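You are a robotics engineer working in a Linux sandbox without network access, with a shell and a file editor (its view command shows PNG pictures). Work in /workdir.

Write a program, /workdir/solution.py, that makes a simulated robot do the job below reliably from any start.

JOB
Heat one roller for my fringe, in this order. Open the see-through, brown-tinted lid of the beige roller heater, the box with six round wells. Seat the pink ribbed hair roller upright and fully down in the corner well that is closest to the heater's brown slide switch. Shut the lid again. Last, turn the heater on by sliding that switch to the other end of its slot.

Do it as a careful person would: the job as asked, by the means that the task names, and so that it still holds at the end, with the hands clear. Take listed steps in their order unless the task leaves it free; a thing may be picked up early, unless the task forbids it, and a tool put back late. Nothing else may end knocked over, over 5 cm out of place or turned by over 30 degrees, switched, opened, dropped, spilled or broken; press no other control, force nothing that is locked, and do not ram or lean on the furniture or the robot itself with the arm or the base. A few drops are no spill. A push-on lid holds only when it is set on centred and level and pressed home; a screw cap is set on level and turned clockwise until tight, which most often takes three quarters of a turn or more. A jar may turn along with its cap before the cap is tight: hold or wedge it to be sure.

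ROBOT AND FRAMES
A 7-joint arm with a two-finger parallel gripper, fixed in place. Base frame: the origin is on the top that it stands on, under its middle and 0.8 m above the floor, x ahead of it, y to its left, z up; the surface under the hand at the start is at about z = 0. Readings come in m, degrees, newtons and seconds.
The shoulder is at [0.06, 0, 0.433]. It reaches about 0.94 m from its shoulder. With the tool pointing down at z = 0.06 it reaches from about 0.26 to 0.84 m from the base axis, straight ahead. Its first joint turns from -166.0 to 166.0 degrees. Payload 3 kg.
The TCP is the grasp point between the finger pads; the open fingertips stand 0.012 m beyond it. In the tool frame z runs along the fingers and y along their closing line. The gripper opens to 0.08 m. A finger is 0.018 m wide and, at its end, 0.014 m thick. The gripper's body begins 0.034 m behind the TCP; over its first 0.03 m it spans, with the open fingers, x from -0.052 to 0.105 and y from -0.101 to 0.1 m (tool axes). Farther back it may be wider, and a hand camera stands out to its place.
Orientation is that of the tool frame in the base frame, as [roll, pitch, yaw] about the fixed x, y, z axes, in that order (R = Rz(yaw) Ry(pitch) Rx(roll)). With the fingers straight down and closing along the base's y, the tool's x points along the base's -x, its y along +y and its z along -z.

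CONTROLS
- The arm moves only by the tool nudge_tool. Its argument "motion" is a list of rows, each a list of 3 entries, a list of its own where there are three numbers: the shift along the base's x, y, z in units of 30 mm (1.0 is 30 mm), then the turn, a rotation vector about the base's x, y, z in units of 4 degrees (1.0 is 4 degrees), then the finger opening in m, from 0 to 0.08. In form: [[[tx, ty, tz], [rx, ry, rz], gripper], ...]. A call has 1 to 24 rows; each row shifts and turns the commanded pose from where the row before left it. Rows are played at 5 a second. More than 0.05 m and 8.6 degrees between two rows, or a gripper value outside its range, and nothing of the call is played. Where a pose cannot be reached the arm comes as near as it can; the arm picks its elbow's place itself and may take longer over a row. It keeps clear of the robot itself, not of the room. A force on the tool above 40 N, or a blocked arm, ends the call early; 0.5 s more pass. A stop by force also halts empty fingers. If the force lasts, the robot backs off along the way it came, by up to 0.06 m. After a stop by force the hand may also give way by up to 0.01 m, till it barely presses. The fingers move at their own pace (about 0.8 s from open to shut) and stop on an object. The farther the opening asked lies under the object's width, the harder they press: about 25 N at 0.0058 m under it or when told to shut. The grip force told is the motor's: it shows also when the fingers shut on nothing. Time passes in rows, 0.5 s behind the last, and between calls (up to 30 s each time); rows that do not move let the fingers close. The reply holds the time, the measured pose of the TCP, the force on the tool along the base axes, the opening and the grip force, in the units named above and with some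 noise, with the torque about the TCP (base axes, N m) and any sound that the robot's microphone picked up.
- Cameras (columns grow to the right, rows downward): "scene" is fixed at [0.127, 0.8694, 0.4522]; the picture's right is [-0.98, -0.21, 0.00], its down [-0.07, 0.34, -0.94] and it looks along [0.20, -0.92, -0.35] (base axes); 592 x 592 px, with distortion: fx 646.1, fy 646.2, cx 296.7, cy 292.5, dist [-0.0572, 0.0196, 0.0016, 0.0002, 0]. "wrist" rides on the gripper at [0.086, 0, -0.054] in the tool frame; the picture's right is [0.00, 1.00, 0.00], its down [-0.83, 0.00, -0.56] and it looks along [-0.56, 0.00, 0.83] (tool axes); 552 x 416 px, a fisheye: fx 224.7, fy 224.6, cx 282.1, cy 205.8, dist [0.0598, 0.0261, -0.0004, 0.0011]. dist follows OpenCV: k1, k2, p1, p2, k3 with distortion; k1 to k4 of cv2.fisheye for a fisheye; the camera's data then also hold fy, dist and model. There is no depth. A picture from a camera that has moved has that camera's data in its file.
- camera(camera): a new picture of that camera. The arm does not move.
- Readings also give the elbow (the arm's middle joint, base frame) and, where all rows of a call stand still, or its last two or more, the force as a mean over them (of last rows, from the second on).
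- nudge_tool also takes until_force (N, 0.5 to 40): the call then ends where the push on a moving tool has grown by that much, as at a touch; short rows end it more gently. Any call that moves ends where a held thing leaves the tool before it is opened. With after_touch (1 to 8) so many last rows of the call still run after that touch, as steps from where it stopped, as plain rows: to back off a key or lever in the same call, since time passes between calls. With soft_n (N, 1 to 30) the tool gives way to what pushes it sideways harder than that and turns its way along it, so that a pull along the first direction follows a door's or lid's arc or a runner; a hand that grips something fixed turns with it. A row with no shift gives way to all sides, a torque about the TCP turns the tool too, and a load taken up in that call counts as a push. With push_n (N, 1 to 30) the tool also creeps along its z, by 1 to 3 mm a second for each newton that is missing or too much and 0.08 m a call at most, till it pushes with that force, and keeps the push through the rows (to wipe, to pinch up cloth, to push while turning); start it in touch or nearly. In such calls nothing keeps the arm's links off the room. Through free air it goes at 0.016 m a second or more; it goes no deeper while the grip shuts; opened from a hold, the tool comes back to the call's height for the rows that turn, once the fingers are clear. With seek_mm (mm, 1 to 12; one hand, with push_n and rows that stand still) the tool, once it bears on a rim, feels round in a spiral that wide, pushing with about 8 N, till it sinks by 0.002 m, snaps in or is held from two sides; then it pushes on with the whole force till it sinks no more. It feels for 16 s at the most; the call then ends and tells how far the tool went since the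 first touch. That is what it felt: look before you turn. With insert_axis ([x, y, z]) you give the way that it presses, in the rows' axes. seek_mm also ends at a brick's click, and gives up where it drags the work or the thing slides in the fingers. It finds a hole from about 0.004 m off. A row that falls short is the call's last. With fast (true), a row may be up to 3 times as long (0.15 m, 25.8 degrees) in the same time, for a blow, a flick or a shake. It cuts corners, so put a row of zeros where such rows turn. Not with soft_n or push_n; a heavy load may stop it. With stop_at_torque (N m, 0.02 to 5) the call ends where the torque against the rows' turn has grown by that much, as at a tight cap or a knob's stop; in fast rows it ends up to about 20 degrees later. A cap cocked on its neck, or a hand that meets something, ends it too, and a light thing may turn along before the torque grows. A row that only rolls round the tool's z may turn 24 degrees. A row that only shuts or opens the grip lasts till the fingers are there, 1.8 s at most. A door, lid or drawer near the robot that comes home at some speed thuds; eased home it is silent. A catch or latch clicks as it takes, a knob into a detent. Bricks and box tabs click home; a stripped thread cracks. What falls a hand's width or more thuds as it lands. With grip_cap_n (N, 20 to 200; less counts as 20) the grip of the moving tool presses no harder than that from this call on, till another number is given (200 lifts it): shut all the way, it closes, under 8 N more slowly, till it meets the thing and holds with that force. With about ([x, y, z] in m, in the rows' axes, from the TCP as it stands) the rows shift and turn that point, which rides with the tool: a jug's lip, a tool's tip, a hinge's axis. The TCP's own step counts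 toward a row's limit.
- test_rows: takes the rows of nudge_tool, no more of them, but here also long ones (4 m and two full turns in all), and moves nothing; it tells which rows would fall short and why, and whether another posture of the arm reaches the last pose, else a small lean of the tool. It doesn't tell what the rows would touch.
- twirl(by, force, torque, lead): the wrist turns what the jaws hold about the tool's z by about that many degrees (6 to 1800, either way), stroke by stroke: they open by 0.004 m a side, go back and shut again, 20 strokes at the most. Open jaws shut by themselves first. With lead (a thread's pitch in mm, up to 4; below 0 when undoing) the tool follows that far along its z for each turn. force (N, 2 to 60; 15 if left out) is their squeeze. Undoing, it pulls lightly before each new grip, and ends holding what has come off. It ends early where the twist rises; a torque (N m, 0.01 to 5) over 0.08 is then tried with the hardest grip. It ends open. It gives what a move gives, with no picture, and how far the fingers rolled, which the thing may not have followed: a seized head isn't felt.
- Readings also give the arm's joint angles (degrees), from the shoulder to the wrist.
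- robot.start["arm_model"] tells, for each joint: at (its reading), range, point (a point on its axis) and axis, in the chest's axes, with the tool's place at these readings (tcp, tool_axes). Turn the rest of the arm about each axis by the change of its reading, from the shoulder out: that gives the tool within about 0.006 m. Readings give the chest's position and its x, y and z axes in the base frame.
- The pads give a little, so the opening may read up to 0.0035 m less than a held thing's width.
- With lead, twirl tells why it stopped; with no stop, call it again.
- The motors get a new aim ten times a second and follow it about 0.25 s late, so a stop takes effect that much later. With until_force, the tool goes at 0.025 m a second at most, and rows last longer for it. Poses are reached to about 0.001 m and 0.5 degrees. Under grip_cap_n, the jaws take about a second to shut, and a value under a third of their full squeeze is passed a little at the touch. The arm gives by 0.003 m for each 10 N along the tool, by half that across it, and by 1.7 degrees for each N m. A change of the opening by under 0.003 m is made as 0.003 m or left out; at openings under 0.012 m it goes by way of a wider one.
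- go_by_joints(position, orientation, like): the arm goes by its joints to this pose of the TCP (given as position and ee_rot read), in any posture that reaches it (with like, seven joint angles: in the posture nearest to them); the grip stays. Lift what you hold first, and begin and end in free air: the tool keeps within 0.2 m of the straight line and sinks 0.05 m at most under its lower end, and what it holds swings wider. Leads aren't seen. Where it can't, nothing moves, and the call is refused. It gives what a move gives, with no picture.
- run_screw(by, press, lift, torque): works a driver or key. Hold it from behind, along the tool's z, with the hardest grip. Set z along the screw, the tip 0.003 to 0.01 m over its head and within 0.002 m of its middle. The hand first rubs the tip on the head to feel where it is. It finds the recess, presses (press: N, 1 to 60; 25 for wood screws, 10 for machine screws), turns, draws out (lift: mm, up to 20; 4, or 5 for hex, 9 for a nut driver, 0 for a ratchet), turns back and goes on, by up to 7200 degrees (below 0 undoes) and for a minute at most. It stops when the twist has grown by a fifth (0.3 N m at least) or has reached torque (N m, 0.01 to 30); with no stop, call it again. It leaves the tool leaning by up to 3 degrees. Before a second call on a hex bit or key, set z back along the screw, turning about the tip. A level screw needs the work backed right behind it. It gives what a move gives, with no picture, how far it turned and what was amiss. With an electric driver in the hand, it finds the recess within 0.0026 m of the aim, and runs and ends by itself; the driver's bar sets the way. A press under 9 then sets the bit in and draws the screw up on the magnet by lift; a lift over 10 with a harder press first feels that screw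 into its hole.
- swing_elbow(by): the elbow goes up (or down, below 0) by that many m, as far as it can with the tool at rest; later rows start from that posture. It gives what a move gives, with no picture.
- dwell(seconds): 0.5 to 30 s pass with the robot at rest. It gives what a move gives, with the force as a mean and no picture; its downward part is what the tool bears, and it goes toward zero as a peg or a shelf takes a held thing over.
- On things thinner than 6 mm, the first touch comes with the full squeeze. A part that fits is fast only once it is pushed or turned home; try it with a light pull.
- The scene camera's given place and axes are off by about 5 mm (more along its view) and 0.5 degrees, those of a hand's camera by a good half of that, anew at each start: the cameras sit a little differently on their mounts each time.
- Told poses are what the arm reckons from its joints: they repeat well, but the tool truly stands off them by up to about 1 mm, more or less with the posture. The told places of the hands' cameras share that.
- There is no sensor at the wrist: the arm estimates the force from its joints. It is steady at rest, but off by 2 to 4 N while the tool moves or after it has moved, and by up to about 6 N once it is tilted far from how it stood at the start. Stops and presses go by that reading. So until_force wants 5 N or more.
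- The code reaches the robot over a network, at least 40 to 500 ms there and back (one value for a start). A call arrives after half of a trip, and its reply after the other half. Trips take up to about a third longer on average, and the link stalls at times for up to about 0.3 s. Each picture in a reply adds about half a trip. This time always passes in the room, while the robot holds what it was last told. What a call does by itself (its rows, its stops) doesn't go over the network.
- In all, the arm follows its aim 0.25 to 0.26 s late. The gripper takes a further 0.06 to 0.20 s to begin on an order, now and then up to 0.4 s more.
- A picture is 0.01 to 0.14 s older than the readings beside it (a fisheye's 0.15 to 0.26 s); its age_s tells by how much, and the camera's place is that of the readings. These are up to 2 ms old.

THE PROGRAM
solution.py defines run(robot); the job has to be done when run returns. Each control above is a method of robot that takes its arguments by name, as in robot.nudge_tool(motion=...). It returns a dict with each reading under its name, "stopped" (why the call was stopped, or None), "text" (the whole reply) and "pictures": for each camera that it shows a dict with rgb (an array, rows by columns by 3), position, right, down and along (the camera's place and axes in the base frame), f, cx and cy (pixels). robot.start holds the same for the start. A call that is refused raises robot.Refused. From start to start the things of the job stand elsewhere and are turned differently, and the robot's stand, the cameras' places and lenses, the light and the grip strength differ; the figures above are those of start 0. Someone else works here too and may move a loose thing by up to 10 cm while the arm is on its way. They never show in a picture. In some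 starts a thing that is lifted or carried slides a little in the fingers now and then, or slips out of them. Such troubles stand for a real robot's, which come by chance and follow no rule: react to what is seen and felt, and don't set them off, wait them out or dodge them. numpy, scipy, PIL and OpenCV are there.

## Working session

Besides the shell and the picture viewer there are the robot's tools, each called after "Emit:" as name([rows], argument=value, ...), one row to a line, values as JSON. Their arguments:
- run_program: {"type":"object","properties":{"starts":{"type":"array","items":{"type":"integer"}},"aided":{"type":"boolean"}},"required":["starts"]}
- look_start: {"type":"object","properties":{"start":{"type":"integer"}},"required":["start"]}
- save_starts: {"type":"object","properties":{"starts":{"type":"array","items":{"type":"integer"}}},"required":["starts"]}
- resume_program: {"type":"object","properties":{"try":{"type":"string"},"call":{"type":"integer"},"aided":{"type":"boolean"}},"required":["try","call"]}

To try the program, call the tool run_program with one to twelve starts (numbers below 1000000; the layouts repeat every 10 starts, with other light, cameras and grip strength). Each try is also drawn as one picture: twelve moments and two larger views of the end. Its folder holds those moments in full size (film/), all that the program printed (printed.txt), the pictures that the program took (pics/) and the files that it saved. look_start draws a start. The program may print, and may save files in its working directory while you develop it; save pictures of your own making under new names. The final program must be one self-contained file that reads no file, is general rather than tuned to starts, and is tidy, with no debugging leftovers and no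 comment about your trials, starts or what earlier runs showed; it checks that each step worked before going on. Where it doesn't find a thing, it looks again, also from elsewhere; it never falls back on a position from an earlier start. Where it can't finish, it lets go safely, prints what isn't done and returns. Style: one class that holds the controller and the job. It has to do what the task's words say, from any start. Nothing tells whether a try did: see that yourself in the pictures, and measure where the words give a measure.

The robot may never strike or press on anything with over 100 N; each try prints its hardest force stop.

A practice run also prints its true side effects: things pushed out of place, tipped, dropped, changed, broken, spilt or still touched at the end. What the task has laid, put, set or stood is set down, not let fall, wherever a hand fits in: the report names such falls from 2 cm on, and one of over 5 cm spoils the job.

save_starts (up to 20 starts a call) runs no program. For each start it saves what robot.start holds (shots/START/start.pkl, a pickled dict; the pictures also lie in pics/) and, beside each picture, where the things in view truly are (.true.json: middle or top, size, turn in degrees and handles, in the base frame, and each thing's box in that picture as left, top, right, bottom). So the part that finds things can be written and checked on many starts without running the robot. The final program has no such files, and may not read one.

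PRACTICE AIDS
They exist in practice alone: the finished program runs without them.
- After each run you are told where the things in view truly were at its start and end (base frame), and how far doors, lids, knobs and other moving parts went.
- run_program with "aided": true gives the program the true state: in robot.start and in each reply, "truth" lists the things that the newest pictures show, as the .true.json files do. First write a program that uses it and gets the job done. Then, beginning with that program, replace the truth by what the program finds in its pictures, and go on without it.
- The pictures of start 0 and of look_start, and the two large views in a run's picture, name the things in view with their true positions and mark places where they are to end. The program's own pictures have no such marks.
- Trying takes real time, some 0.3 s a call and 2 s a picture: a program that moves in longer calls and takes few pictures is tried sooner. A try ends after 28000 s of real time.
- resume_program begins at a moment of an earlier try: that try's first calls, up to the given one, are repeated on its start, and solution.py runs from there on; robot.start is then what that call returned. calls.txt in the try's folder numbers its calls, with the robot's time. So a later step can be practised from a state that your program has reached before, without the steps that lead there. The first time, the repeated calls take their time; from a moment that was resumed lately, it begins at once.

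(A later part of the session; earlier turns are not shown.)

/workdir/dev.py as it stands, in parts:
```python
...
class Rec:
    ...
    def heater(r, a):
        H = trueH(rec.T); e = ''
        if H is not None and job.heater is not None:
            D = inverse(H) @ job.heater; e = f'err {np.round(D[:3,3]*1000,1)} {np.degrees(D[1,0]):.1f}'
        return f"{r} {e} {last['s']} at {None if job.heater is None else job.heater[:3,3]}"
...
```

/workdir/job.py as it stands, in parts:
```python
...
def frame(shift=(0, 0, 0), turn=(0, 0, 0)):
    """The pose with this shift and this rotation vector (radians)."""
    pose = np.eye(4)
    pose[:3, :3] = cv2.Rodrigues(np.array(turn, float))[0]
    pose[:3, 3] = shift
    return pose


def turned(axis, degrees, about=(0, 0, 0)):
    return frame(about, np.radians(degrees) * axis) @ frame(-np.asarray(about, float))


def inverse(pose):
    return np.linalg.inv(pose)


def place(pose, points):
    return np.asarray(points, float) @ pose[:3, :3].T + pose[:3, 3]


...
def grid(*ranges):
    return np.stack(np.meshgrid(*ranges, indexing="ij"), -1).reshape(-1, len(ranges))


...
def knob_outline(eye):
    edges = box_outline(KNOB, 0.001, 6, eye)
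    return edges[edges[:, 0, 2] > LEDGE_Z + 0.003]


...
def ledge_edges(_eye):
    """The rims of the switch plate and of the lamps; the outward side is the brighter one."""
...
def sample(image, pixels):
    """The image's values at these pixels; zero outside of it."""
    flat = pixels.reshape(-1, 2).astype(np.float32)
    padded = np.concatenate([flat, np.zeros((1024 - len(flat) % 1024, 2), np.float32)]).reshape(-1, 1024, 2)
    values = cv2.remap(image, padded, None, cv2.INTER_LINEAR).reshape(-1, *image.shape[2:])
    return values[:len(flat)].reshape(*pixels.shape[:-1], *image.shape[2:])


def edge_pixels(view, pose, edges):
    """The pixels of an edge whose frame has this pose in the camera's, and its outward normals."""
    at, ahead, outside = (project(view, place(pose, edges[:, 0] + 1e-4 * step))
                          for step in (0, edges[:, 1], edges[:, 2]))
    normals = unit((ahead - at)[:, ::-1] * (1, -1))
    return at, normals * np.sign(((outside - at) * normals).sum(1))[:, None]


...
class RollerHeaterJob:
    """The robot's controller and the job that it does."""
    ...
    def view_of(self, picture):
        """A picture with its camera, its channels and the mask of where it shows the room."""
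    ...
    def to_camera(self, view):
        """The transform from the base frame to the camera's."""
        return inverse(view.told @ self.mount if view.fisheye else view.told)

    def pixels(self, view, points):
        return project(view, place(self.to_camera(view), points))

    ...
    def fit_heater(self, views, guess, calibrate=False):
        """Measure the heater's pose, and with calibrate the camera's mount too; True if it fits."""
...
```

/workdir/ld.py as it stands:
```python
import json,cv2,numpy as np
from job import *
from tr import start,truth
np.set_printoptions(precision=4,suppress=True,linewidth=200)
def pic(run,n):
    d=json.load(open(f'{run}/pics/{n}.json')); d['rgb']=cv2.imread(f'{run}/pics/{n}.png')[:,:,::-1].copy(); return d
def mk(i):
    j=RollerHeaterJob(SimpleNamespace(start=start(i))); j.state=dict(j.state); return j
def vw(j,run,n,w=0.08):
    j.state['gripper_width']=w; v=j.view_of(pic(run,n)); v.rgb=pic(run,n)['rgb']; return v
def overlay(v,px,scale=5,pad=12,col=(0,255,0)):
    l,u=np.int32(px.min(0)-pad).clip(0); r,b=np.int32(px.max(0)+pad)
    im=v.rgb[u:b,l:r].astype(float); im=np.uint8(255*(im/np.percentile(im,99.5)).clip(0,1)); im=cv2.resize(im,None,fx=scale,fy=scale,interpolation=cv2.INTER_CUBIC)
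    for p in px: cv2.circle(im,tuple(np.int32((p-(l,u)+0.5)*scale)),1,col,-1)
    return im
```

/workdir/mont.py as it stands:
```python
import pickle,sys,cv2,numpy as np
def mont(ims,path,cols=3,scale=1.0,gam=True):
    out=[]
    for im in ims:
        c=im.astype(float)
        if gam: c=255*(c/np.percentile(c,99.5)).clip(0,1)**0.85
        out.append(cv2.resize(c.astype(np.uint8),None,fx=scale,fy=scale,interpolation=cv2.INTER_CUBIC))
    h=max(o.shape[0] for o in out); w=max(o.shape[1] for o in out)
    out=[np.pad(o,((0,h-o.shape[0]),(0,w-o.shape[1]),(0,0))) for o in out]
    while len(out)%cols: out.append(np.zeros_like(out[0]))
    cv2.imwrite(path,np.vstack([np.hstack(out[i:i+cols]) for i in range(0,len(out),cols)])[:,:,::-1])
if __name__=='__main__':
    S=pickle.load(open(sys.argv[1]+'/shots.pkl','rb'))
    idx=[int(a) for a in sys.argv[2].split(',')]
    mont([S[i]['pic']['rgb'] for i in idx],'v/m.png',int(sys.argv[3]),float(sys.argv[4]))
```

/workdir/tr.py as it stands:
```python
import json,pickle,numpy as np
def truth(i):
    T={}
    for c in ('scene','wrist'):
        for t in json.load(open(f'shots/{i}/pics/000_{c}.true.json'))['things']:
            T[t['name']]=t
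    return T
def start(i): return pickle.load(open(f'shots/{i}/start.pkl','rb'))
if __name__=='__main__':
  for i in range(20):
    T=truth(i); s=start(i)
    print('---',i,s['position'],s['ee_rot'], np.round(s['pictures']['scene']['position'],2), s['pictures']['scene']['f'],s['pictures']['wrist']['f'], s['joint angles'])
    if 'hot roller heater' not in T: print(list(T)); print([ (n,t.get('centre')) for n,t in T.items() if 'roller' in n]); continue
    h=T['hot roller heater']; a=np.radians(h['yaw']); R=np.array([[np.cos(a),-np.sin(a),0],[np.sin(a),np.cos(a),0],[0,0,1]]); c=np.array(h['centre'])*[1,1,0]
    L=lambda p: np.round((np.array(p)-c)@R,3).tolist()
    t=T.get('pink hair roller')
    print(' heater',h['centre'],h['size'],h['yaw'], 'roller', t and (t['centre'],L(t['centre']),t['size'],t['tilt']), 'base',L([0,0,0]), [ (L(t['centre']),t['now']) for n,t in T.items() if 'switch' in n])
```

View /workdir/v/m.png

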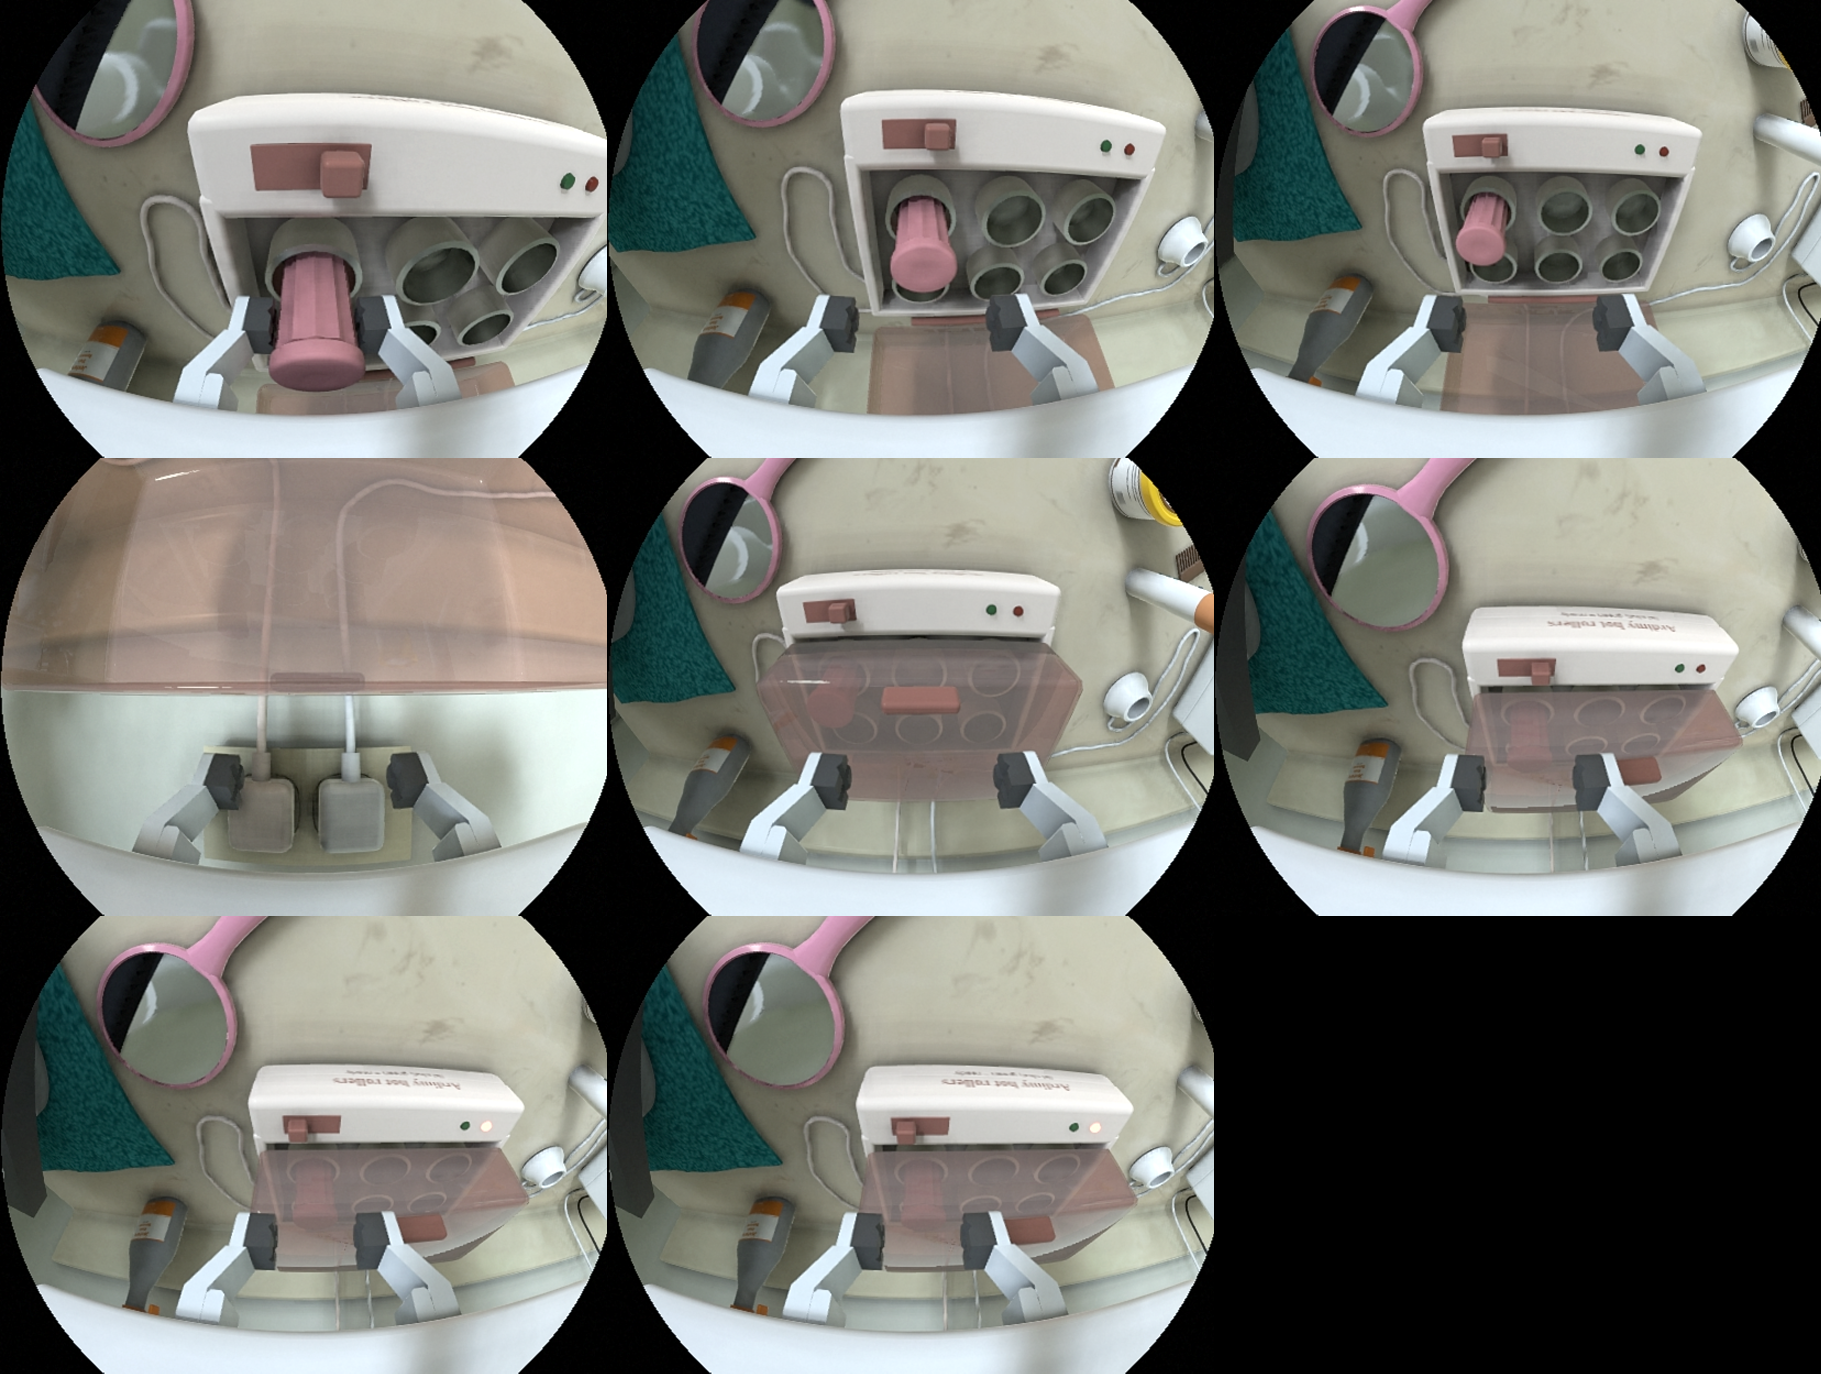

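```bash
cd /workdir && cat > lg.py <<'E'
import pickle,sys,numpy as np
from job import *
np.set_printoptions(precision=4,suppress=True,linewidth=200)
def load(r): return pickle.load(open(r+'/log.pkl','rb'))
def T(o): return {t['name']:t for t in o.get('truth') or []}
def job(L,i=None):
    j=RollerHeaterJob(SimpleNamespace(start=L[0][2])); return j
def view(j,L,i):
    j.state=L[i][2]; p=list(L[i][2]['pictures'].values())[-1]; v=j.view_of(p); v.rgb=p['rgb']; return v
E
python - <<'E'
from lg import *
L=load('runs/007_start1')
for i,(n,k,o) in enumerate(L[:34]):
    t=T(o); print(i,n,t.get('hot roller heater',{}).get('centre'),t.get('roller heater lid',{}).get('now'),t.get('roller heater lid',{}).get('pivot'),o.get('force'))
print([i for i,l in enumerate(L) if l[0]=='camera'])
E
cut -c1-190 runs/007_start1/printed.txt | sed -n '/#15 /,/#30 /p'
```

```text
0 start [0.412, 0.196, 0.028] -0.0 [0.476, 0.132, 0.058] [0.0, 0.0, 0.0]
1 nudge_tool [0.412, 0.196, 0.028] -0.0 [0.476, 0.132, 0.058] [0.7, -1.8, -0.1]
2 camera [0.412, 0.196, 0.028] -0.0 [0.476, 0.132, 0.058] None
3 nudge_tool [0.412, 0.196, 0.028] -0.0 [0.476, 0.132, 0.058] [-0.1, -1.7, 1.1]
4 camera [0.412, 0.196, 0.028] -0.0 [0.476, 0.132, 0.058] None
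5 nudge_tool [0.412, 0.196, 0.028] -0.0 [0.476, 0.132, 0.058] [-0.9, 0.6, 1.4]
6 camera [0.412, 0.196, 0.028] -0.0 [0.476, 0.132, 0.058] None
7 nudge_tool [0.412, 0.196, 0.028] -0.0 [0.476, 0.132, 0.058] [-1.0, 0.5, 1.4]
8 go_by_joints [0.412, 0.196, 0.028] -0.0 [0.476, 0.132, 0.058] [-2.3, -1.8, -0.5]
9 go_by_joints [0.412, 0.196, 0.028] -0.0 [0.476, 0.132, 0.058] [-1.0, -0.8, -0.9]
10 nudge_tool [0.412, 0.196, 0.028] -0.0 [0.476, 0.132, 0.058] [-0.8, -0.5, 2.0]
11 camera [0.412, 0.196, 0.028] -0.0 [0.476, 0.132, 0.058] None
12 nudge_tool [0.412, 0.196, 0.028] -0.0 [0.476, 0.132, 0.058] [-1.3, -1.2, 0.5]
13 nudge_tool [0.412, 0.196, 0.028] -0.0 [0.476, 0.132, 0.058] [-0.9, -0.1, 2.2]
14 nudge_tool [0.412, 0.196, 0.028] -0.0 [0.476, 0.132, 0.058] [0.1, 0.4, 1.0]
15 nudge_tool [0.412, 0.196, 0.028] -0.0 [0.476, 0.132, 0.058] [-1.3, 0.1, 0.4]
16 nudge_tool [0.412, 0.196, 0.028] 0.0 [0.476, 0.132, 0.058] [-1.0, 0.8, -0.2]
17 nudge_tool [0.412, 0.196, 0.028] 4.7 [0.476, 0.132, 0.058] [1.6, -1.1, -5.4]
18 nudge_tool [0.412, 0.196, 0.028] 15.0 [0.476, 0.132, 0.058] [-0.3, 2.6, 1.1]
19 nudge_tool [0.412, 0.196, 0.028] 30.4 [0.476, 0.132, 0.058] [-4.8, 1.1, -0.1]
20 nudge_tool [0.412, 0.196, 0.028] 45.2 [0.476, 0.131, 0.058] [-1.6, 1.6, -3.1]
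21 nudge_tool [0.414, 0.194, 0.028] 59.8 [0.478, 0.13, 0.059] [0.4, 1.5, -4.3]
22 nudge_tool [0.416, 0.192, 0.028] 73.4 [0.48, 0.128, 0.058] [-3.5, -0.3, -0.1]
23 nudge_tool [0.417, 0.192, 0.028] 83.0 [0.481, 0.128, 0.058] [-3.2, -1.0, 4.8]
24 nudge_tool [0.417, 0.191, 0.028] 91.9 [0.481, 0.128, 0.058] [-0.9, -1.6, 3.9]
25 nudge_tool [0.417, 0.191, 0.028] 97.3 [0.481, 0.127, 0.058] [-1.5, -1.4, 5.7]
26 nudge_tool [0.417, 0.191, 0.028] 97.8 [0.481, 0.127, 0.058] [-0.1, -3.2, 5.6]
27 nudge_tool [0.417, 0.191, 0.028] 100.0 [0.481, 0.127, 0.058] [0.5, -2.3, 0.7]
28 nudge_tool [0.417, 0.191, 0.028] 100.0 [0.481, 0.127, 0.058] [0.7, -3.3, 0.1]
29 nudge_tool [0.417, 0.191, 0.028] 100.0 [0.481, 0.127, 0.058] [0.0, -3.5, 1.4]
30 camera [0.417, 0.191, 0.028] 100.0 [0.481, 0.127, 0.058] None
31 nudge_tool [0.417, 0.191, 0.028] 100.0 [0.481, 0.127, 0.058] [1.2, -0.9, 1.3]
32 camera [0.417, 0.191, 0.028] 100.0 [0.481, 0.127, 0.058] None
33 nudge_tool [0.417, 0.191, 0.028] 100.0 [0.481, 0.127, 0.058] [-0.6, 0.7, 0.8]
[2, 4, 6, 11, 30, 32, 36, 38, 40, 42, 44, 46, 48, 50, 57, 59, 61, 64, 68, 71, 73, 78, 96, 101, 111, 119]
  #15 25s [-0.0003 -0.034   0.1276] F [ 1. -1.  0.] w 0.0621 0 q [ 62  21 -19 152  40  10  49] -0.0 0.0   
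  #16 27s [-0.0003 -0.0342  0.1274] F [ 0. -1. -0.] w 0.0398 22 q [ 62  21 -19 152  40  11  50] 0.0 0.0 {'grip_cap_n': 25}  
  #17 28s [-0.0004 -0.0283  0.1377] F [-0.  2. -5.] w 0.0399 23 q [ 63  19 -22 153  37  12  50] 4.7 0.0   
  #18 30s [-0.0003 -0.0131  0.1584] F [-2. -2.  1.] w 0.0399 23 q [ 67  15 -29 154  30  15  54] 15.0 0.0   
  #19 32s [-0.0006  0.0167  0.1836] F [ 3. -4. -0.] w 0.0399 24 q [ 68  11 -37 154  22  19  56] 30.4 0.0   
  #20 34s [-0.0002  0.0504  0.2003] F [ 0. -2. -3.] w 0.04 24 q [ 74  10 -48 154   6  18  66] 45.2 0.0   
  #21 36s [0.0001 0.0875 0.2085] F [-1. -1. -4.] w 0.0399 23 q [ 78  12 -56 153  -4  16  72] 59.8 0.0   
  #22 38s [-0.0009  0.1253  0.2061] F [ 3. -2. -0.] w 0.0399 23 q [ 78  18 -58 151  -6  12  73] 73.4 0.0   
  #23 39s [-0.0008  0.1485  0.2007] F [ 3. -2.  5.] w 0.0399 23 q [ 84  29 -63 151  -7   5  78] 83.0 0.0   
  #24 41s [-0.0006  0.1683  0.1919] F [2. 0. 4.] w 0.0399 23 q [ 86  40 -64 150  -6   0  82] 91.9 0.0   
  #25 42s [-0.0005  0.1796  0.185 ] F [ 2. -0.  6.] w 0.04 23 q [ 87  47 -63 150  -4  -3  85] 97.3 0.0 {'until_force': 15}  
  #26 44s [-0.0007  0.179   0.1863] F [2. 2. 6.] w 0.0618 0 q [ 87  47 -64 150  -4  -3  85] 97.8 0.0 {'grip_cap_n': 25}  
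  #27 46s [0.0001 0.1657 0.2195] F [1. 2. 1.] w 0.0619 0 q [ 96  43 -71 152  -4   1  83] 100.0 0.0   
  #28 47s [-0.001   0.1651  0.2237] F [2. 3. 0.] w 0.0619 0 q [ 97  43 -72 152  -4   2  83] 100.0 0.0   
  #29 48s [0.0002 0.1647 0.2209] F [2. 2. 1.] w 0.0619 0 q [ 96  43 -71 153  -4   1  83] 100.0 0.0   
measure_lid [0.8s] (np.float64(101.29391275605684), 100.0, [[41, 95]])
  #31 52s [-0.0003 -0.0319  0.1897] F [-0.  1.  1.] w 0.0619 0 q [ 88  10 -49 156  23  19  62] 100.0 0.0   
fit_heater [0.0s] True err [ 0.  -0.5  0.9] -0.1 [[38, 40], [179, 192]] at [0.4168 0.1913 0.0009]
  #33 54s [ 0.0002 -0.0385  0.1895] F [-0. -1.  1.] w 0.08 0 q [ 88  10 -50 156  22  19  63] 100.0 0.0 {'grip_cap_n': 25}  
  #34 56s [ 0.0002 -0.0387  0.1896] F [ 2.  1. -2.] w 0.08 0 q [ 46   6 -12 157   3  18  76] 100.0 0.0 {'like': array([ 45.,   6., -10., 157.,   3.,  18.,  77.])}  
limber [0.3s] 
  #35 58s [-0.0196 -0.14    0.2702] F [ 1.  1. -1.] w 0.08 0 q [ 53  -7  -4 154  -2  33  95] 100.0 0.0   
best_roller [0.0s] 0.84
best_roller [0.1s] 0.58
fit_roller [0.1s] c [0.3712 0.3684 0.0337] ax [-0.001  0.     1.   ] errH [ 0.3 -2.3 -1.3] tilt 0 [[62, 62]]
limber [0.0s] 
  #37 60s [-0.0938 -0.157   0.2686] F [ 2. -0.  1.] w 0.08 0 q [ 54   4  -4 140   1  36  64] 100.0 0.0   
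  #39 62s [-0.0518 -0.2274  0.2694] F [0. 1. 1.] w 0.08 0 q [ 58   0   1 146  -1  34  76] 100.0 0.0   
  #41 64s [-0.1327 -0.0878  0.2697] F [ 1. -0.  1.] w 0.08 0 q [ 47  10  -5 133   2  38  55] 100.0 0.0   
  #43 66s [-0.1618 -0.1983  0.2687] F [ 2.  0. -0.] w 0.08 0 q [ 54  14  -1 126   0  40  68] 100.0 0.0   
  #45 68s [-0.0923 -0.157   0.2691] F [-1. -1.  1.] w 0.08 0 q [ 51   4  -2 141   0  35  64] 100.0 0.0   
  #47 70s [-0.0931 -0.1587  0.1595] F [ 0. -0.  1.] w 0.08 0 q [ 54  20  -4 140   3  21  63] 100.0 0.0   
best_roller [0.0s] 0.89
best_roller [0.0s] 0.54
fit_roller [0.1s] c [0.3708 0.3675 0.0332] ax [-0.001  0.     1.   ] errH [ 1.2 -1.9 -1.8] tilt 0 [[62, 62]]
  #49 71s [-0.0921 -0.1567  0.0985] F [ 1. -1.  2.] w 0.08 0 q [ 52  30  -2 137   5  12  61] 100.0 0.0   
best_roller [0.0s] 0.87
best_roller [0.0s] 0.7
fit_roller [0.1s] c [0.3705 0.3676 0.033 ] ax [-0.001  0.003  1.   ] errH [ 1.3 -2.1 -2. ] tilt 0 [[57, 62]]
  #51 73s [-0.0909 -0.1578  0.1001] F [-0.  0.  1.] w 0.08 0 q [ 52  30  -2 138   5  12  61] 100.0 0.0   
  #52 74s [-0.0921 -0.1578  0.0987] F [ 1. -0. -0.] w 0.08 0 q [ 53  30  -3 137   4  12  62] 100.0 0.0   
  #53 76s [-0.091  -0.1569  0.0484] F [0. 0. 1.] w 0.08 0 q [ 51  39  -1 134   5   7  61] 100.0 0.0 {'until_force': 8}  
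  #54 78s [-0.0921 -0.1582  0.0488] F [ 1.  0. -0.] w 0.08 0 q [ 52  39  -1 134   5   8  61] 100.0 0.0   
  #55 78s [-0.0914 -0.1563  0.0495] F [ 1. -0.  1.] w 0.08 0 q [ 52  39  -1 134   5   7  61] 100.0 0.0   
  #56 81s [-0.0916 -0.1569  0.0493] F [1. 0. 1.] w 0.0329 32 q [ 52  39  -1 134   5   7  61] 100.0 0.0 {'grip_cap_n': 35}  
best_roller [0.4s] 1.0
fit_roller [0.1s] c [0.3703 0.3675 0.0327] ax [-0.014 -0.003  1.   ] errH [ 0.9 -1.6 -2.3] tilt 0 [[56, 62]]
roller_in_hand [0.5s] c [0.0007 0.0001 0.0173] ax [ 0.007 -0.004 -1.   ]
  #58 84s [-0.091  -0.1575  0.1342] F [ 0.  0. -0.] w 0.0329 31 q [ 54  24  -3 139   4  17  62] 100.0 0.0   
best_roller [0.5s] 1.0
fit_roller [0.1s] c [0.3694 0.3673 0.1175] ax [-0.006  0.002  1.   ] errH [ 1.6 -2.  -1.5] tilt 0 [[60, 62]]
roller_in_hand [0.6s] c [0.0008 0.     0.0172] ax [ 0.005 -0.003 -1.   ]
  #60 89s [ 0.0627 -0.011   0.1361] F [ 1. -2.  0.] w 0.0329 31 q [ 32  13  -1 164  16   3  60] 100.0 0.0   
best_roller [0.5s] 1.0
fit_roller [0.2s] c [0.3634 0.1564 0.1197] ax [ 0.003 -0.011  1.   ] errH [ 0.1 -2.1 -1.3] tilt 1 [[52, 61]]
roller_in_hand [0.8s] c [ 0.0007 -0.      0.0172] ax [-0.     0.001 -1.   ]
fit_heater [0.1s] True err [ 0.4 -1.6 -0.2] -0.1 [[37, 40], [135, 142]] at [ 0.4157  0.1919 -0.0002]
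  #62 91s [ 0.0613 -0.013   0.1156] F [ 0. -0.  0.] w 0.0329 32 q [ 30  18   1 162  17  -1  60] 100.0 0.0   
  #63 92s [ 0.0613 -0.0116  0.1162] F [ 1. -2.  0.] w 0.0329 31 q [ 32  18   0 162  17   0  60] 100.0 0.0   
best_roller [0.6s] 1.0
fit_roller [0.2s] c [0.3631 0.1577 0.0987] ax [0.002 0.003 1.   ] errH [ 0.1 -2.5 -2.3] tilt 0 [[54, 61]]
roller_in_hand [0.8s] c [ 0.0007 -0.      0.0172] ax [ 0.002 -0.    -1.   ]
fit_heater [0.1s] True err [ 0.4 -1.2 -0.2] -0.2 [[35, 40], [125, 131]] at [ 0.416   0.1916 -0.0002]
  #65 94s [ 0.0622 -0.0123  0.109 ] F [-0. -1.  1.] w 0.0329 31 q [ 30  20   1 162  17  -1  59] 100.0 0.0   
  #66 95s [ 0.0611 -0.012   0.1092] F [ 1. -1.  1.] w 0.0329 31 q [ 30  20   1 162  17  -1  60] 100.0 0.0   
  #67 99s [ 0.0609 -0.012   0.0806] F [ 2. -2.  4.] w 0.0329 32 q [ 27  27   4 159  17  -7  59] 100.0 0.0 {'until_force': 6} {'stopped in row 17': "the force on the tool changed by as much a
best_roller [0.6s] 0.93
fit_roller [0.2s] c [0.357  0.1635 0.0954] ax [ 0.082 -0.066  0.994] errH [  0.4 -10.9  30.4] tilt 0 [[22, 32]]
roller_in_hand [0.8s] c [ 0.0092 -0.0003 -0.0152] ax [-0.104  0.017 -0.994]
  #69 102s [ 0.061  -0.0119  0.0805] F [ 1. -1.  2.] w 0.0549 0 q [ 27  27   4 159  17  -7  59] 100.0 0.0 {'grip_cap_n': 25}  
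  #70 104s [ 0.0622 -0.0132  0.1331] F [-0. -1. -1.] w 0.0549 0 q [ 34  14  -2 164  17   2  60] 100.0 0.0   
  #72 105s [ 0.0298 -0.0295  0.1707] F [ 1. -1. -2.] w 0.0549 0 q [ 47   7 -13 161   8  12  71] 100.0 0.0   
fit_heater [0.1s] True err [ 0.3 -1.1 -0.2] -0.1 [[38, 40], [168, 192]] at [ 0.4161  0.1916 -0.0002]
  #74 107s [ 0.0302 -0.0297  0.1704] F [ 1. -1. -2.] w 0.0619 0 q [ 47   7 -14 161   6  12  72] 100.0 0.0 {'grip_cap_n': 25}  
  #75 110s [ 0.0304 -0.0294  0.1705] F [ 1. -1. -0.] w 0.0619 0 q [ 77  10 -39 160  26  14  58] 100.0 0.0 {'like': array([ 78.,  10., -40., 160.,  26.,  14.,  58.])}  
limber [1.0s] 
  #76 113s [-0.0009  0.1651  0.2505] F [2. 1. 3.] w 0.0619 0 q [ 95  29 -80 148 -53  12 118] 100.0 0.0   
  #77 114s [0.0003 0.1644 0.2184] F [1. 2. 4.] w 0.0619 0 q [ 90  38 -74 149 -45   4 116] 100.0 0.0   
measure_lid [1.3s] (np.float64(101.54341958453355), 100.0, [[52, 95]])
  #79 117s [0.0002 0.1724 0.2032] F [3. 1. 3.] w 0.0619 0 q [ 87  42 -71 148 -39   1 112] 100.0 0.0   
  #80 119s [-0.0002  0.1789  0.1826] F [3. 1. 3.] w 0.0619 0 q [ 84  47 -66 148 -30  -3 106] 100.0 0.0 {'until_force': 8}  
  #81 120s [-0.0003  0.1796  0.1816] F [1. 2. 3.] w 0.0619 0 q [ 85  48 -65 148 -22  -4 100] 100.0 0.0   
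  #82 121s [-0.0002  0.1798  0.1824] F [2. 1. 2.] w 0.0619 0 q [ 85  48 -66 148 -22  -3 100] 100.0 0.0   
  #83 124s [-0.0003  0.1798  0.1823] F [2. 1. 2.] w 0.0398 22 q [ 85  48 -66 148 -22  -4 100] 100.0 0.0 {'grip_cap_n': 25}  
  #84 125s [0.0003 0.1679 0.1906] F [2. 4. 2.] w 0.0399 23 q [ 83  39 -65 149 -24   0  97] 94.0 0.0   
  #85 126s [0.     0.148  0.2003] F [ 0.  3. -1.] w 0.0399 22 q [ 79  26 -62 150 -25   6  91] 84.9 0.0   
  #86 128s [-0.0001  0.1245  0.2071] F [3. 3. 2.] w 0.0399 22 q [ 69  15 -53 151 -21  12  83] 74.7 0.0   
  #87 130s [0.     0.0869 0.2095] F [1. 3. 3.] w 0.0399 22 q [ 67  10 -47 152 -16  16  80] 59.5 0.0   
  #88 132s [0.     0.0502 0.2017] F [3. 1. 4.] w 0.0399 22 q [ 63   8 -39 154  -3  17  72] 44.5 -0.0   
  #89 134s [0.     0.0159 0.1841] F [-3.  2. -1.] w 0.0399 22 q [ 58  10 -28 154  15  18  61] 29.1 0.0   
  #90 136s [ 0.0004 -0.0128  0.1581] F [2. 1. 1.] w 0.0399 23 q [ 57  14 -22 154  22  13  59] 13.8 0.0   
  #91 137s [ 0.0001 -0.0277  0.1373] F [2. 3. 2.] w 0.0399 22 q [ 54  18 -16 154  27  10  58] 3.7 0.0   
  #92 139s [ 0.0002 -0.0325  0.129 ] F [2. 1. 1.] w 0.0398 22 q [ 53  20 -14 153  29   9  56] -0.0 0.0 {'until_force': 15} {'heard': 'thud', 'stopped in row 3': "the force on the tool change
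  #93 140s [ 0.0002 -0.0326  0.1289] F [1. 0. 1.] w 0.0618 0 q [ 53  20 -13 153  29   9  56] -0.0 0.0 {'grip_cap_n': 25}  
  #94 142s [ 0.0001 -0.0326  0.1693] F [ 1. -1.  0.] w 0.0618 0 q [ 61  12 -24 156  18  14  65] -0.0 0.0   
  #95 143s [-0.0001 -0.0335  0.1693] F [ 0. -0.  0.] w 0.0618 0 q [ 61  12 -24 156  18  14  65] -0.0 0.0   
fit_heater [0.0s] True err [-0.1 -0.9 -0. ] -0.2 [[38, 40]] at [ 0.4155  0.1912 -0.    ]
measure_lid [1.1s] (np.float64(-0.01488044961502255), -0.0, [[62, 119]])
  #97 147s [-0.0005 -0.0332  0.1696] F [ 1. -1. -1.] w 0.0618 0 q [ 88  17 -47 154  40  19  50] -0.0 0.0 {'like': array([ 90.,  18., -48., 154.,  42.,  19.,  48.])}  
  #98 148s [-0.0013 -0.0334  0.1693] F [ 1. -1. -1.] w 0.0618 0 q [103  25 -60 151  56  26  38] -0.0 0.0 {'like': array([106.,  27., -61., 151.,  59.,  27.,  36.])}  
  #99 149s [-0.0006 -0.0339  0.1694] F [1. 1. 1.] w 0.0618 0 q [110  32 -65 150  64  32  33] -0.0 0.0 {'like': array([112.,  34., -67., 150.,  67.,  34.,  32.])}  
limber [0.6s] 
  #100 150s [ 0.0626 -0.085   0.1438] F [-0.  1.  1.] w 0.0369 0 q [126  35 -58 160  73  18  44] -0.0 0.0   
fit_heater [0.0s] True err [-0.2 -0.6  0.1] 0.1 [[38, 40]] at [0.4159 0.1911 0.0001]
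measure_knob [0.1s] (np.float64(-0.0028611939020082707), 0.0, [[5, 18]])
  #102 153s [ 0.0509 -0.0745  0.0898] F [ 1. -0.  3.] w 0.0318 0 q [111  44 -44 151  88  18  30] -0.0 0.0   
  #103 155s [ 0.0512 -0.0712  0.071 ] F [0. 0. 2.] w 0.0318 0 q [108  48 -41 149  94  19  26] -0.0 0.0 {'until_force': 7}  
  #104 157s [ 0.0524 -0.0713  0.0709] F [4. 0. 1.] w 0.0112 27 q [108  48 -41 149  95  18  25] -0.0 -0.0 {'grip_cap_n': 30}  
  #105 158s [ 0.0524 -0.0712  0.0709] F [ 5. -1.  8.] w 0.0112 27 q [108  47 -41 149  95  18  25] -0.0 -0.0   
  #106 161s [ 0.0726 -0.0711  0.0707] F [-7. -2.  6.] w 0.0112 28 q [109  47 -40 151 101  18  20] -0.0 0.018   
  #107 162s [ 0.0726 -0.0711  0.0707] F [-1. -0.  0.] w 0.0112 27 q [109  47 -40 151 100  18  20] -0.0 0.018   
  #108 163s [ 0.0726 -0.0711  0.0707] F [-1. -0.  0.] w 0.0323 0 q [109  47 -40 151 100  18  20] -0.0 0.018 {'grip_cap_n': 25}  
  #109 165s [ 0.0729 -0.0773  0.0997] F [ 1.  1. -1.] w 0.0323 0 q [112  40 -43 155  91  16  28] -0.0 0.018   
  #110 166s [ 0.0624 -0.0851  0.145 ] F [ 1.  0. -1.] w 0.0323 0 q [124  32 -58 160  70  18  44] -0.0 0.018   
fit_heater [0.0s] True err [ 0.5 -1.2  0.1] -0.0 [[31, 40]] at [0.4149 0.191  0.0001]
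measure_knob [0.2s] (np.float64(0.02051651117536945), 0.018, [[9, 18]])
  #112 168s [ 0.0739 -0.0748  0.0891] F [1. 1. 3.] w 0.0323 0 q [108  41 -40 154  92  15  26] -0.0 0.018   
  #113 169s [ 0.0743 -0.0741  0.0911] F [1. 0. 1.] w 0.0323 0 q [108  41 -40 154  94  14  24] -0.0 0.018   
  #114 170s [ 0.0745 -0.074   0.0898] F [1. 0. 1.] w 0.0323 0 q [108  41 -40 154  94  14  25] -0.0 0.018   
  #115 172s [ 0.0748 -0.0701  0.0698] F [ 1. -1.  1.] w 0.0323 0 q [107  46 -38 151 100  16  20] -0.0 0.018 {'until_force': 7} {'stops so far': '1, the hardest at 40 N', 'stopped in row 7': 
  #116 174s [ 0.0747 -0.0702  0.0699] F [ 1. -1.  1.] w 0.0323 0 q [107  46 -38 151 100  16  20] -0.0 0.018 {'grip_cap_n': 25} {'stops so far': '1, the hardest at 40 N'} 
  #117 175s [ 0.0746 -0.0769  0.0997] F [ 1.  0. -1.] w 0.0323 0 q [110  38 -41 155  90  14  28] -0.0 0.018  {'stops so far': '1, the hardest at 40 N'} 
  #118 176s [ 0.0627 -0.085   0.1435] F [ 1. -0. -1.] w 0.0323 0 q [121  30 -55 161  67  15  47] -0.0 0.018  {'stops so far': '1, the hardest at 40 N'} 
fit_heater [0.1s] True err [ 0.1 -0.6  0. ] 0.2 [[30, 40]] at [0.4156 0.1909 0.    ]
measure_knob [0.2s] (np.float64(0.018010787533068208), 0.018, [[8, 18]])
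  #120 178s [ 0.0204 -0.0806  0.2208] F [ 1. -0. -0.] w 0.08 0 q [142  24 -92 159  50  33  49] -0.0 0.018  {'stops so far': '1, the hardest at 40 N'} 
Done: the roller is in its well, the lid is shut and the heater is on.
```

```bash
cd /workdir
python - <<'E'
from lg import *
from ld import overlay
from mont import mont
L=load('runs/007_start1'); j=job(L); j.mount=frame((-0.0022,-0.0009,0.005),(-0.0012,0.0011,0.0053)); j.heater=frame((0.4155,0.1912,0))@turned(Z,-135)
ims=[]
for i,s in ((64,0),(71,0),(96,0),(101,0),(111,0.018),(119,0.018)):
    v=view(j,L,i); j.lid_angle=100 if i<90 else 0; print(j.fit_heater([v],j.heater))
    pose=j.to_camera(v)@j.heater@frame(s*X); px=edge_pixels(v,pose,knob_outline(inverse(pose)[:3,3]))[0]
    pose=j.to_camera(v)@j.heater; px2=edge_pixels(v,pose,ledge_edges(0)[:24])[0]
    ims.append(overlay(v,np.vstack([px,px2]),7 if i>70 else 5,6))
mont(ims,'v/m.png',3,1,False)
E
```

```text
Traceback (most recent call last):
  File "<stdin>", line 7, in <module>
  File "/workdir/lg.py", line 9, in view
    j.state=L[i][2]; p=list(L[i][2]['pictures'].values())[-1]; v=j.view_of(p); v.rgb=p['rgb']; return v
                                                                 ~~~~~~~~~^^^
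  File "/workdir/job.py", line 413, in view_of
    opening=self.width, clear=np.ones(rgb.shape[:2], np.float32))
            ^^^^^^^^^^
  File "/workdir/job.py", line 274, in width
    return self.state["gripper_width"]
           ~~~~~~~~~~^^^^^^^^^^^^^^^^^
KeyError: 'gripper_width'
```

View /workdir/v/m.png

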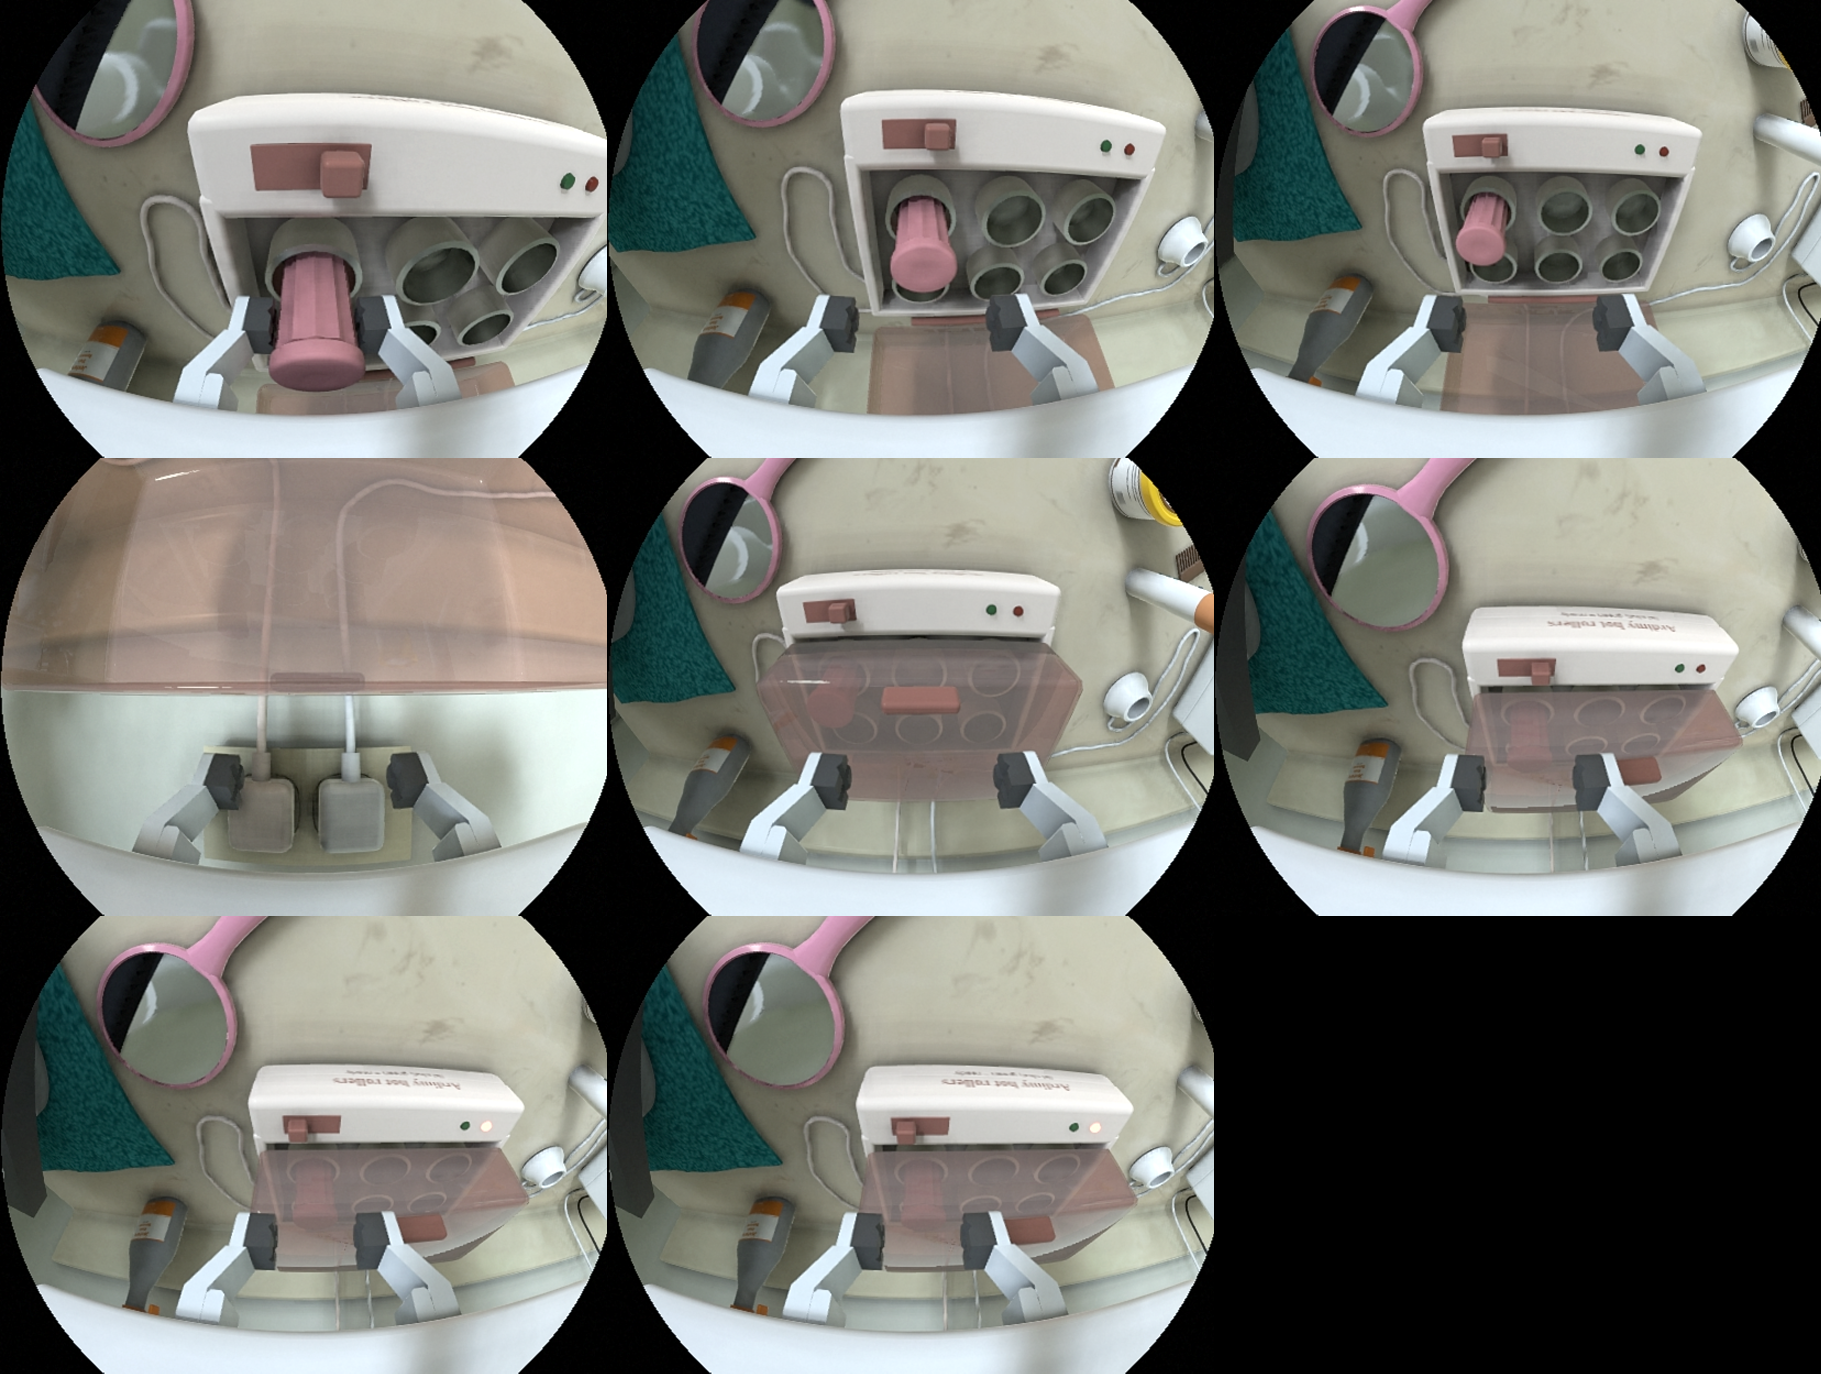

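```bash
cd /workdir && python - <<'E'
s=open('lg.py').read()
s=s.replace("j.state=L[i][2]; p=","j.state=[l[2] for l in L[:i+1] if isinstance(l[2],dict) and 'gripper_width' in l[2]][-1]; p=")
open('lg.py','w').write(s)
E
cat > t3.py <<'E'
from lg import *
from ld import overlay
from mont import mont
L=load('runs/007_start1'); j=job(L); j.mount=frame((-0.0022,-0.0009,0.005),(-0.0012,0.0011,0.0053)); j.heater=frame((0.4155,0.1912,0))@turned(Z,-135)
ims=[]
for i,s in ((64,0),(71,0),(96,0),(101,0),(111,0.018),(119,0.018)):
    v=view(j,L,i); j.lid_angle=100 if i<90 else 0; print(j.fit_heater([v],j.heater))
    pose=j.to_camera(v)@j.heater@frame(s*X); px=edge_pixels(v,pose,knob_outline(inverse(pose)[:3,3]))[0]
    pose=j.to_camera(v)@j.heater; px2=edge_pixels(v,pose,ledge_edges(0)[:24])[0]
    ims.append(overlay(v,np.vstack([px,px2]),6 if i>70 else 4,6))
mont(ims,'v/k.png',3,1,False)
E
python t3.py
```

```text
True
True
True
True
True
True
```

View /workdir/v/k.png

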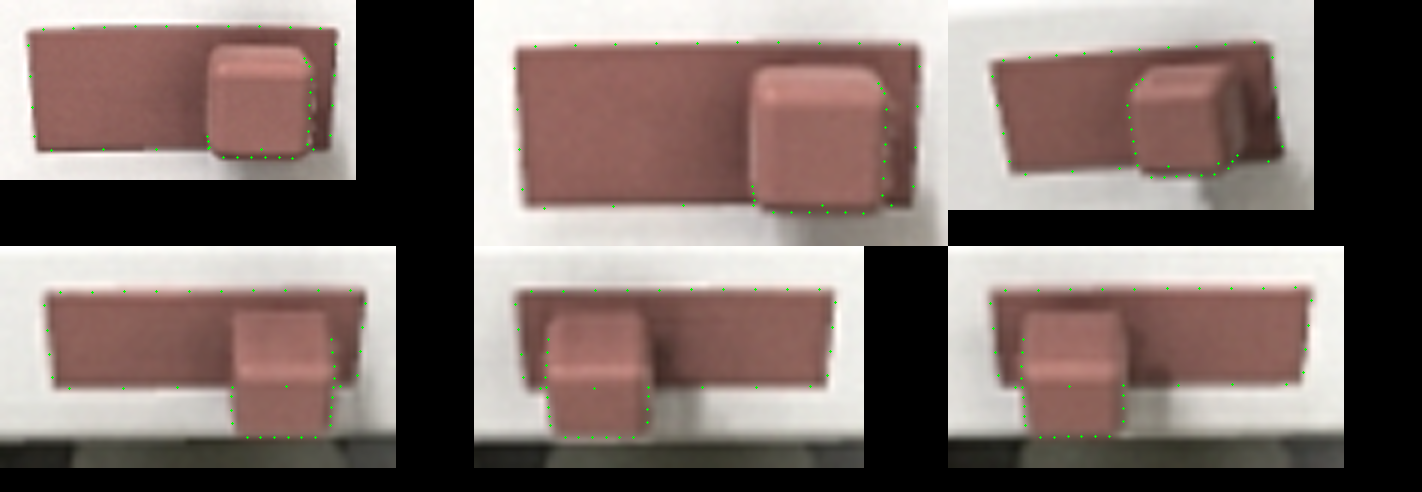

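```bash
cd /workdir && cat > t4.py <<'E'
from lg import *
from mont import mont
import time
L=load('runs/007_start1'); j=job(L); j.mount=frame((-0.0022,-0.0009,0.005),(-0.0012,0.0011,0.0053)); j.heater=frame((0.4155,0.1912,0))@turned(Z,-135)
V=[view(j,L,i) for i in (36,40,42,44,46)]
c=np.array([-0.093,-0.157])
ax=np.arange(-0.25,0.25,0.005); G=grid(c[0]+ax,c[1]+ax,[0])
ims=[]
for v in V:
    lg=np.log(cv2.GaussianBlur(v.colour,(0,0),1.0)+0.08); feat=np.dstack([lg.mean(2),lg[...,0]-lg[...,2],lg[...,0]+lg[...,2]-2*lg[...,1]])
    px=j.pixels(v,place(j.heater,G)); ok=sample(v.clear,px)>.99
    med=np.median(sample(feat,px)[ok],0); d=feat-med
    odd=np.max([d[...,0]/0.3,-d[...,0]/0.7,np.abs(d[...,1])/0.07,np.abs(d[...,2])/0.07],0)
    v.bare=np.float32((odd<1)&(v.clear>0)); v.bare=cv2.erode(v.bare,np.ones((3,3)))
    ims.append(np.uint8(v.rgb*(0.35+0.65*(1-v.bare[...,None]))))
t=time.time()
zs=np.arange(0.005,0.26,0.01); P=place(j.heater,grid(c[0]+ax,c[1]+ax,zs))
free=np.max([sample(v.bare,j.pixels(v,P)) for v in V],0).reshape(len(ax),len(ax),-1)>0.5
h=np.cumprod(~free,2).sum(2)*0.01; print(time.time()-t)
hm=cv2.applyColorMap(np.uint8(h.T[::-1]/0.26*255),cv2.COLORMAP_JET)[:,:,::-1]
ims.append(cv2.resize(hm,(416,416),interpolation=cv2.INTER_NEAREST))
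mont(ims,'v/k.png',3,0.9,False)
E
python t4.py
```

```text
0.5682754516601562
```

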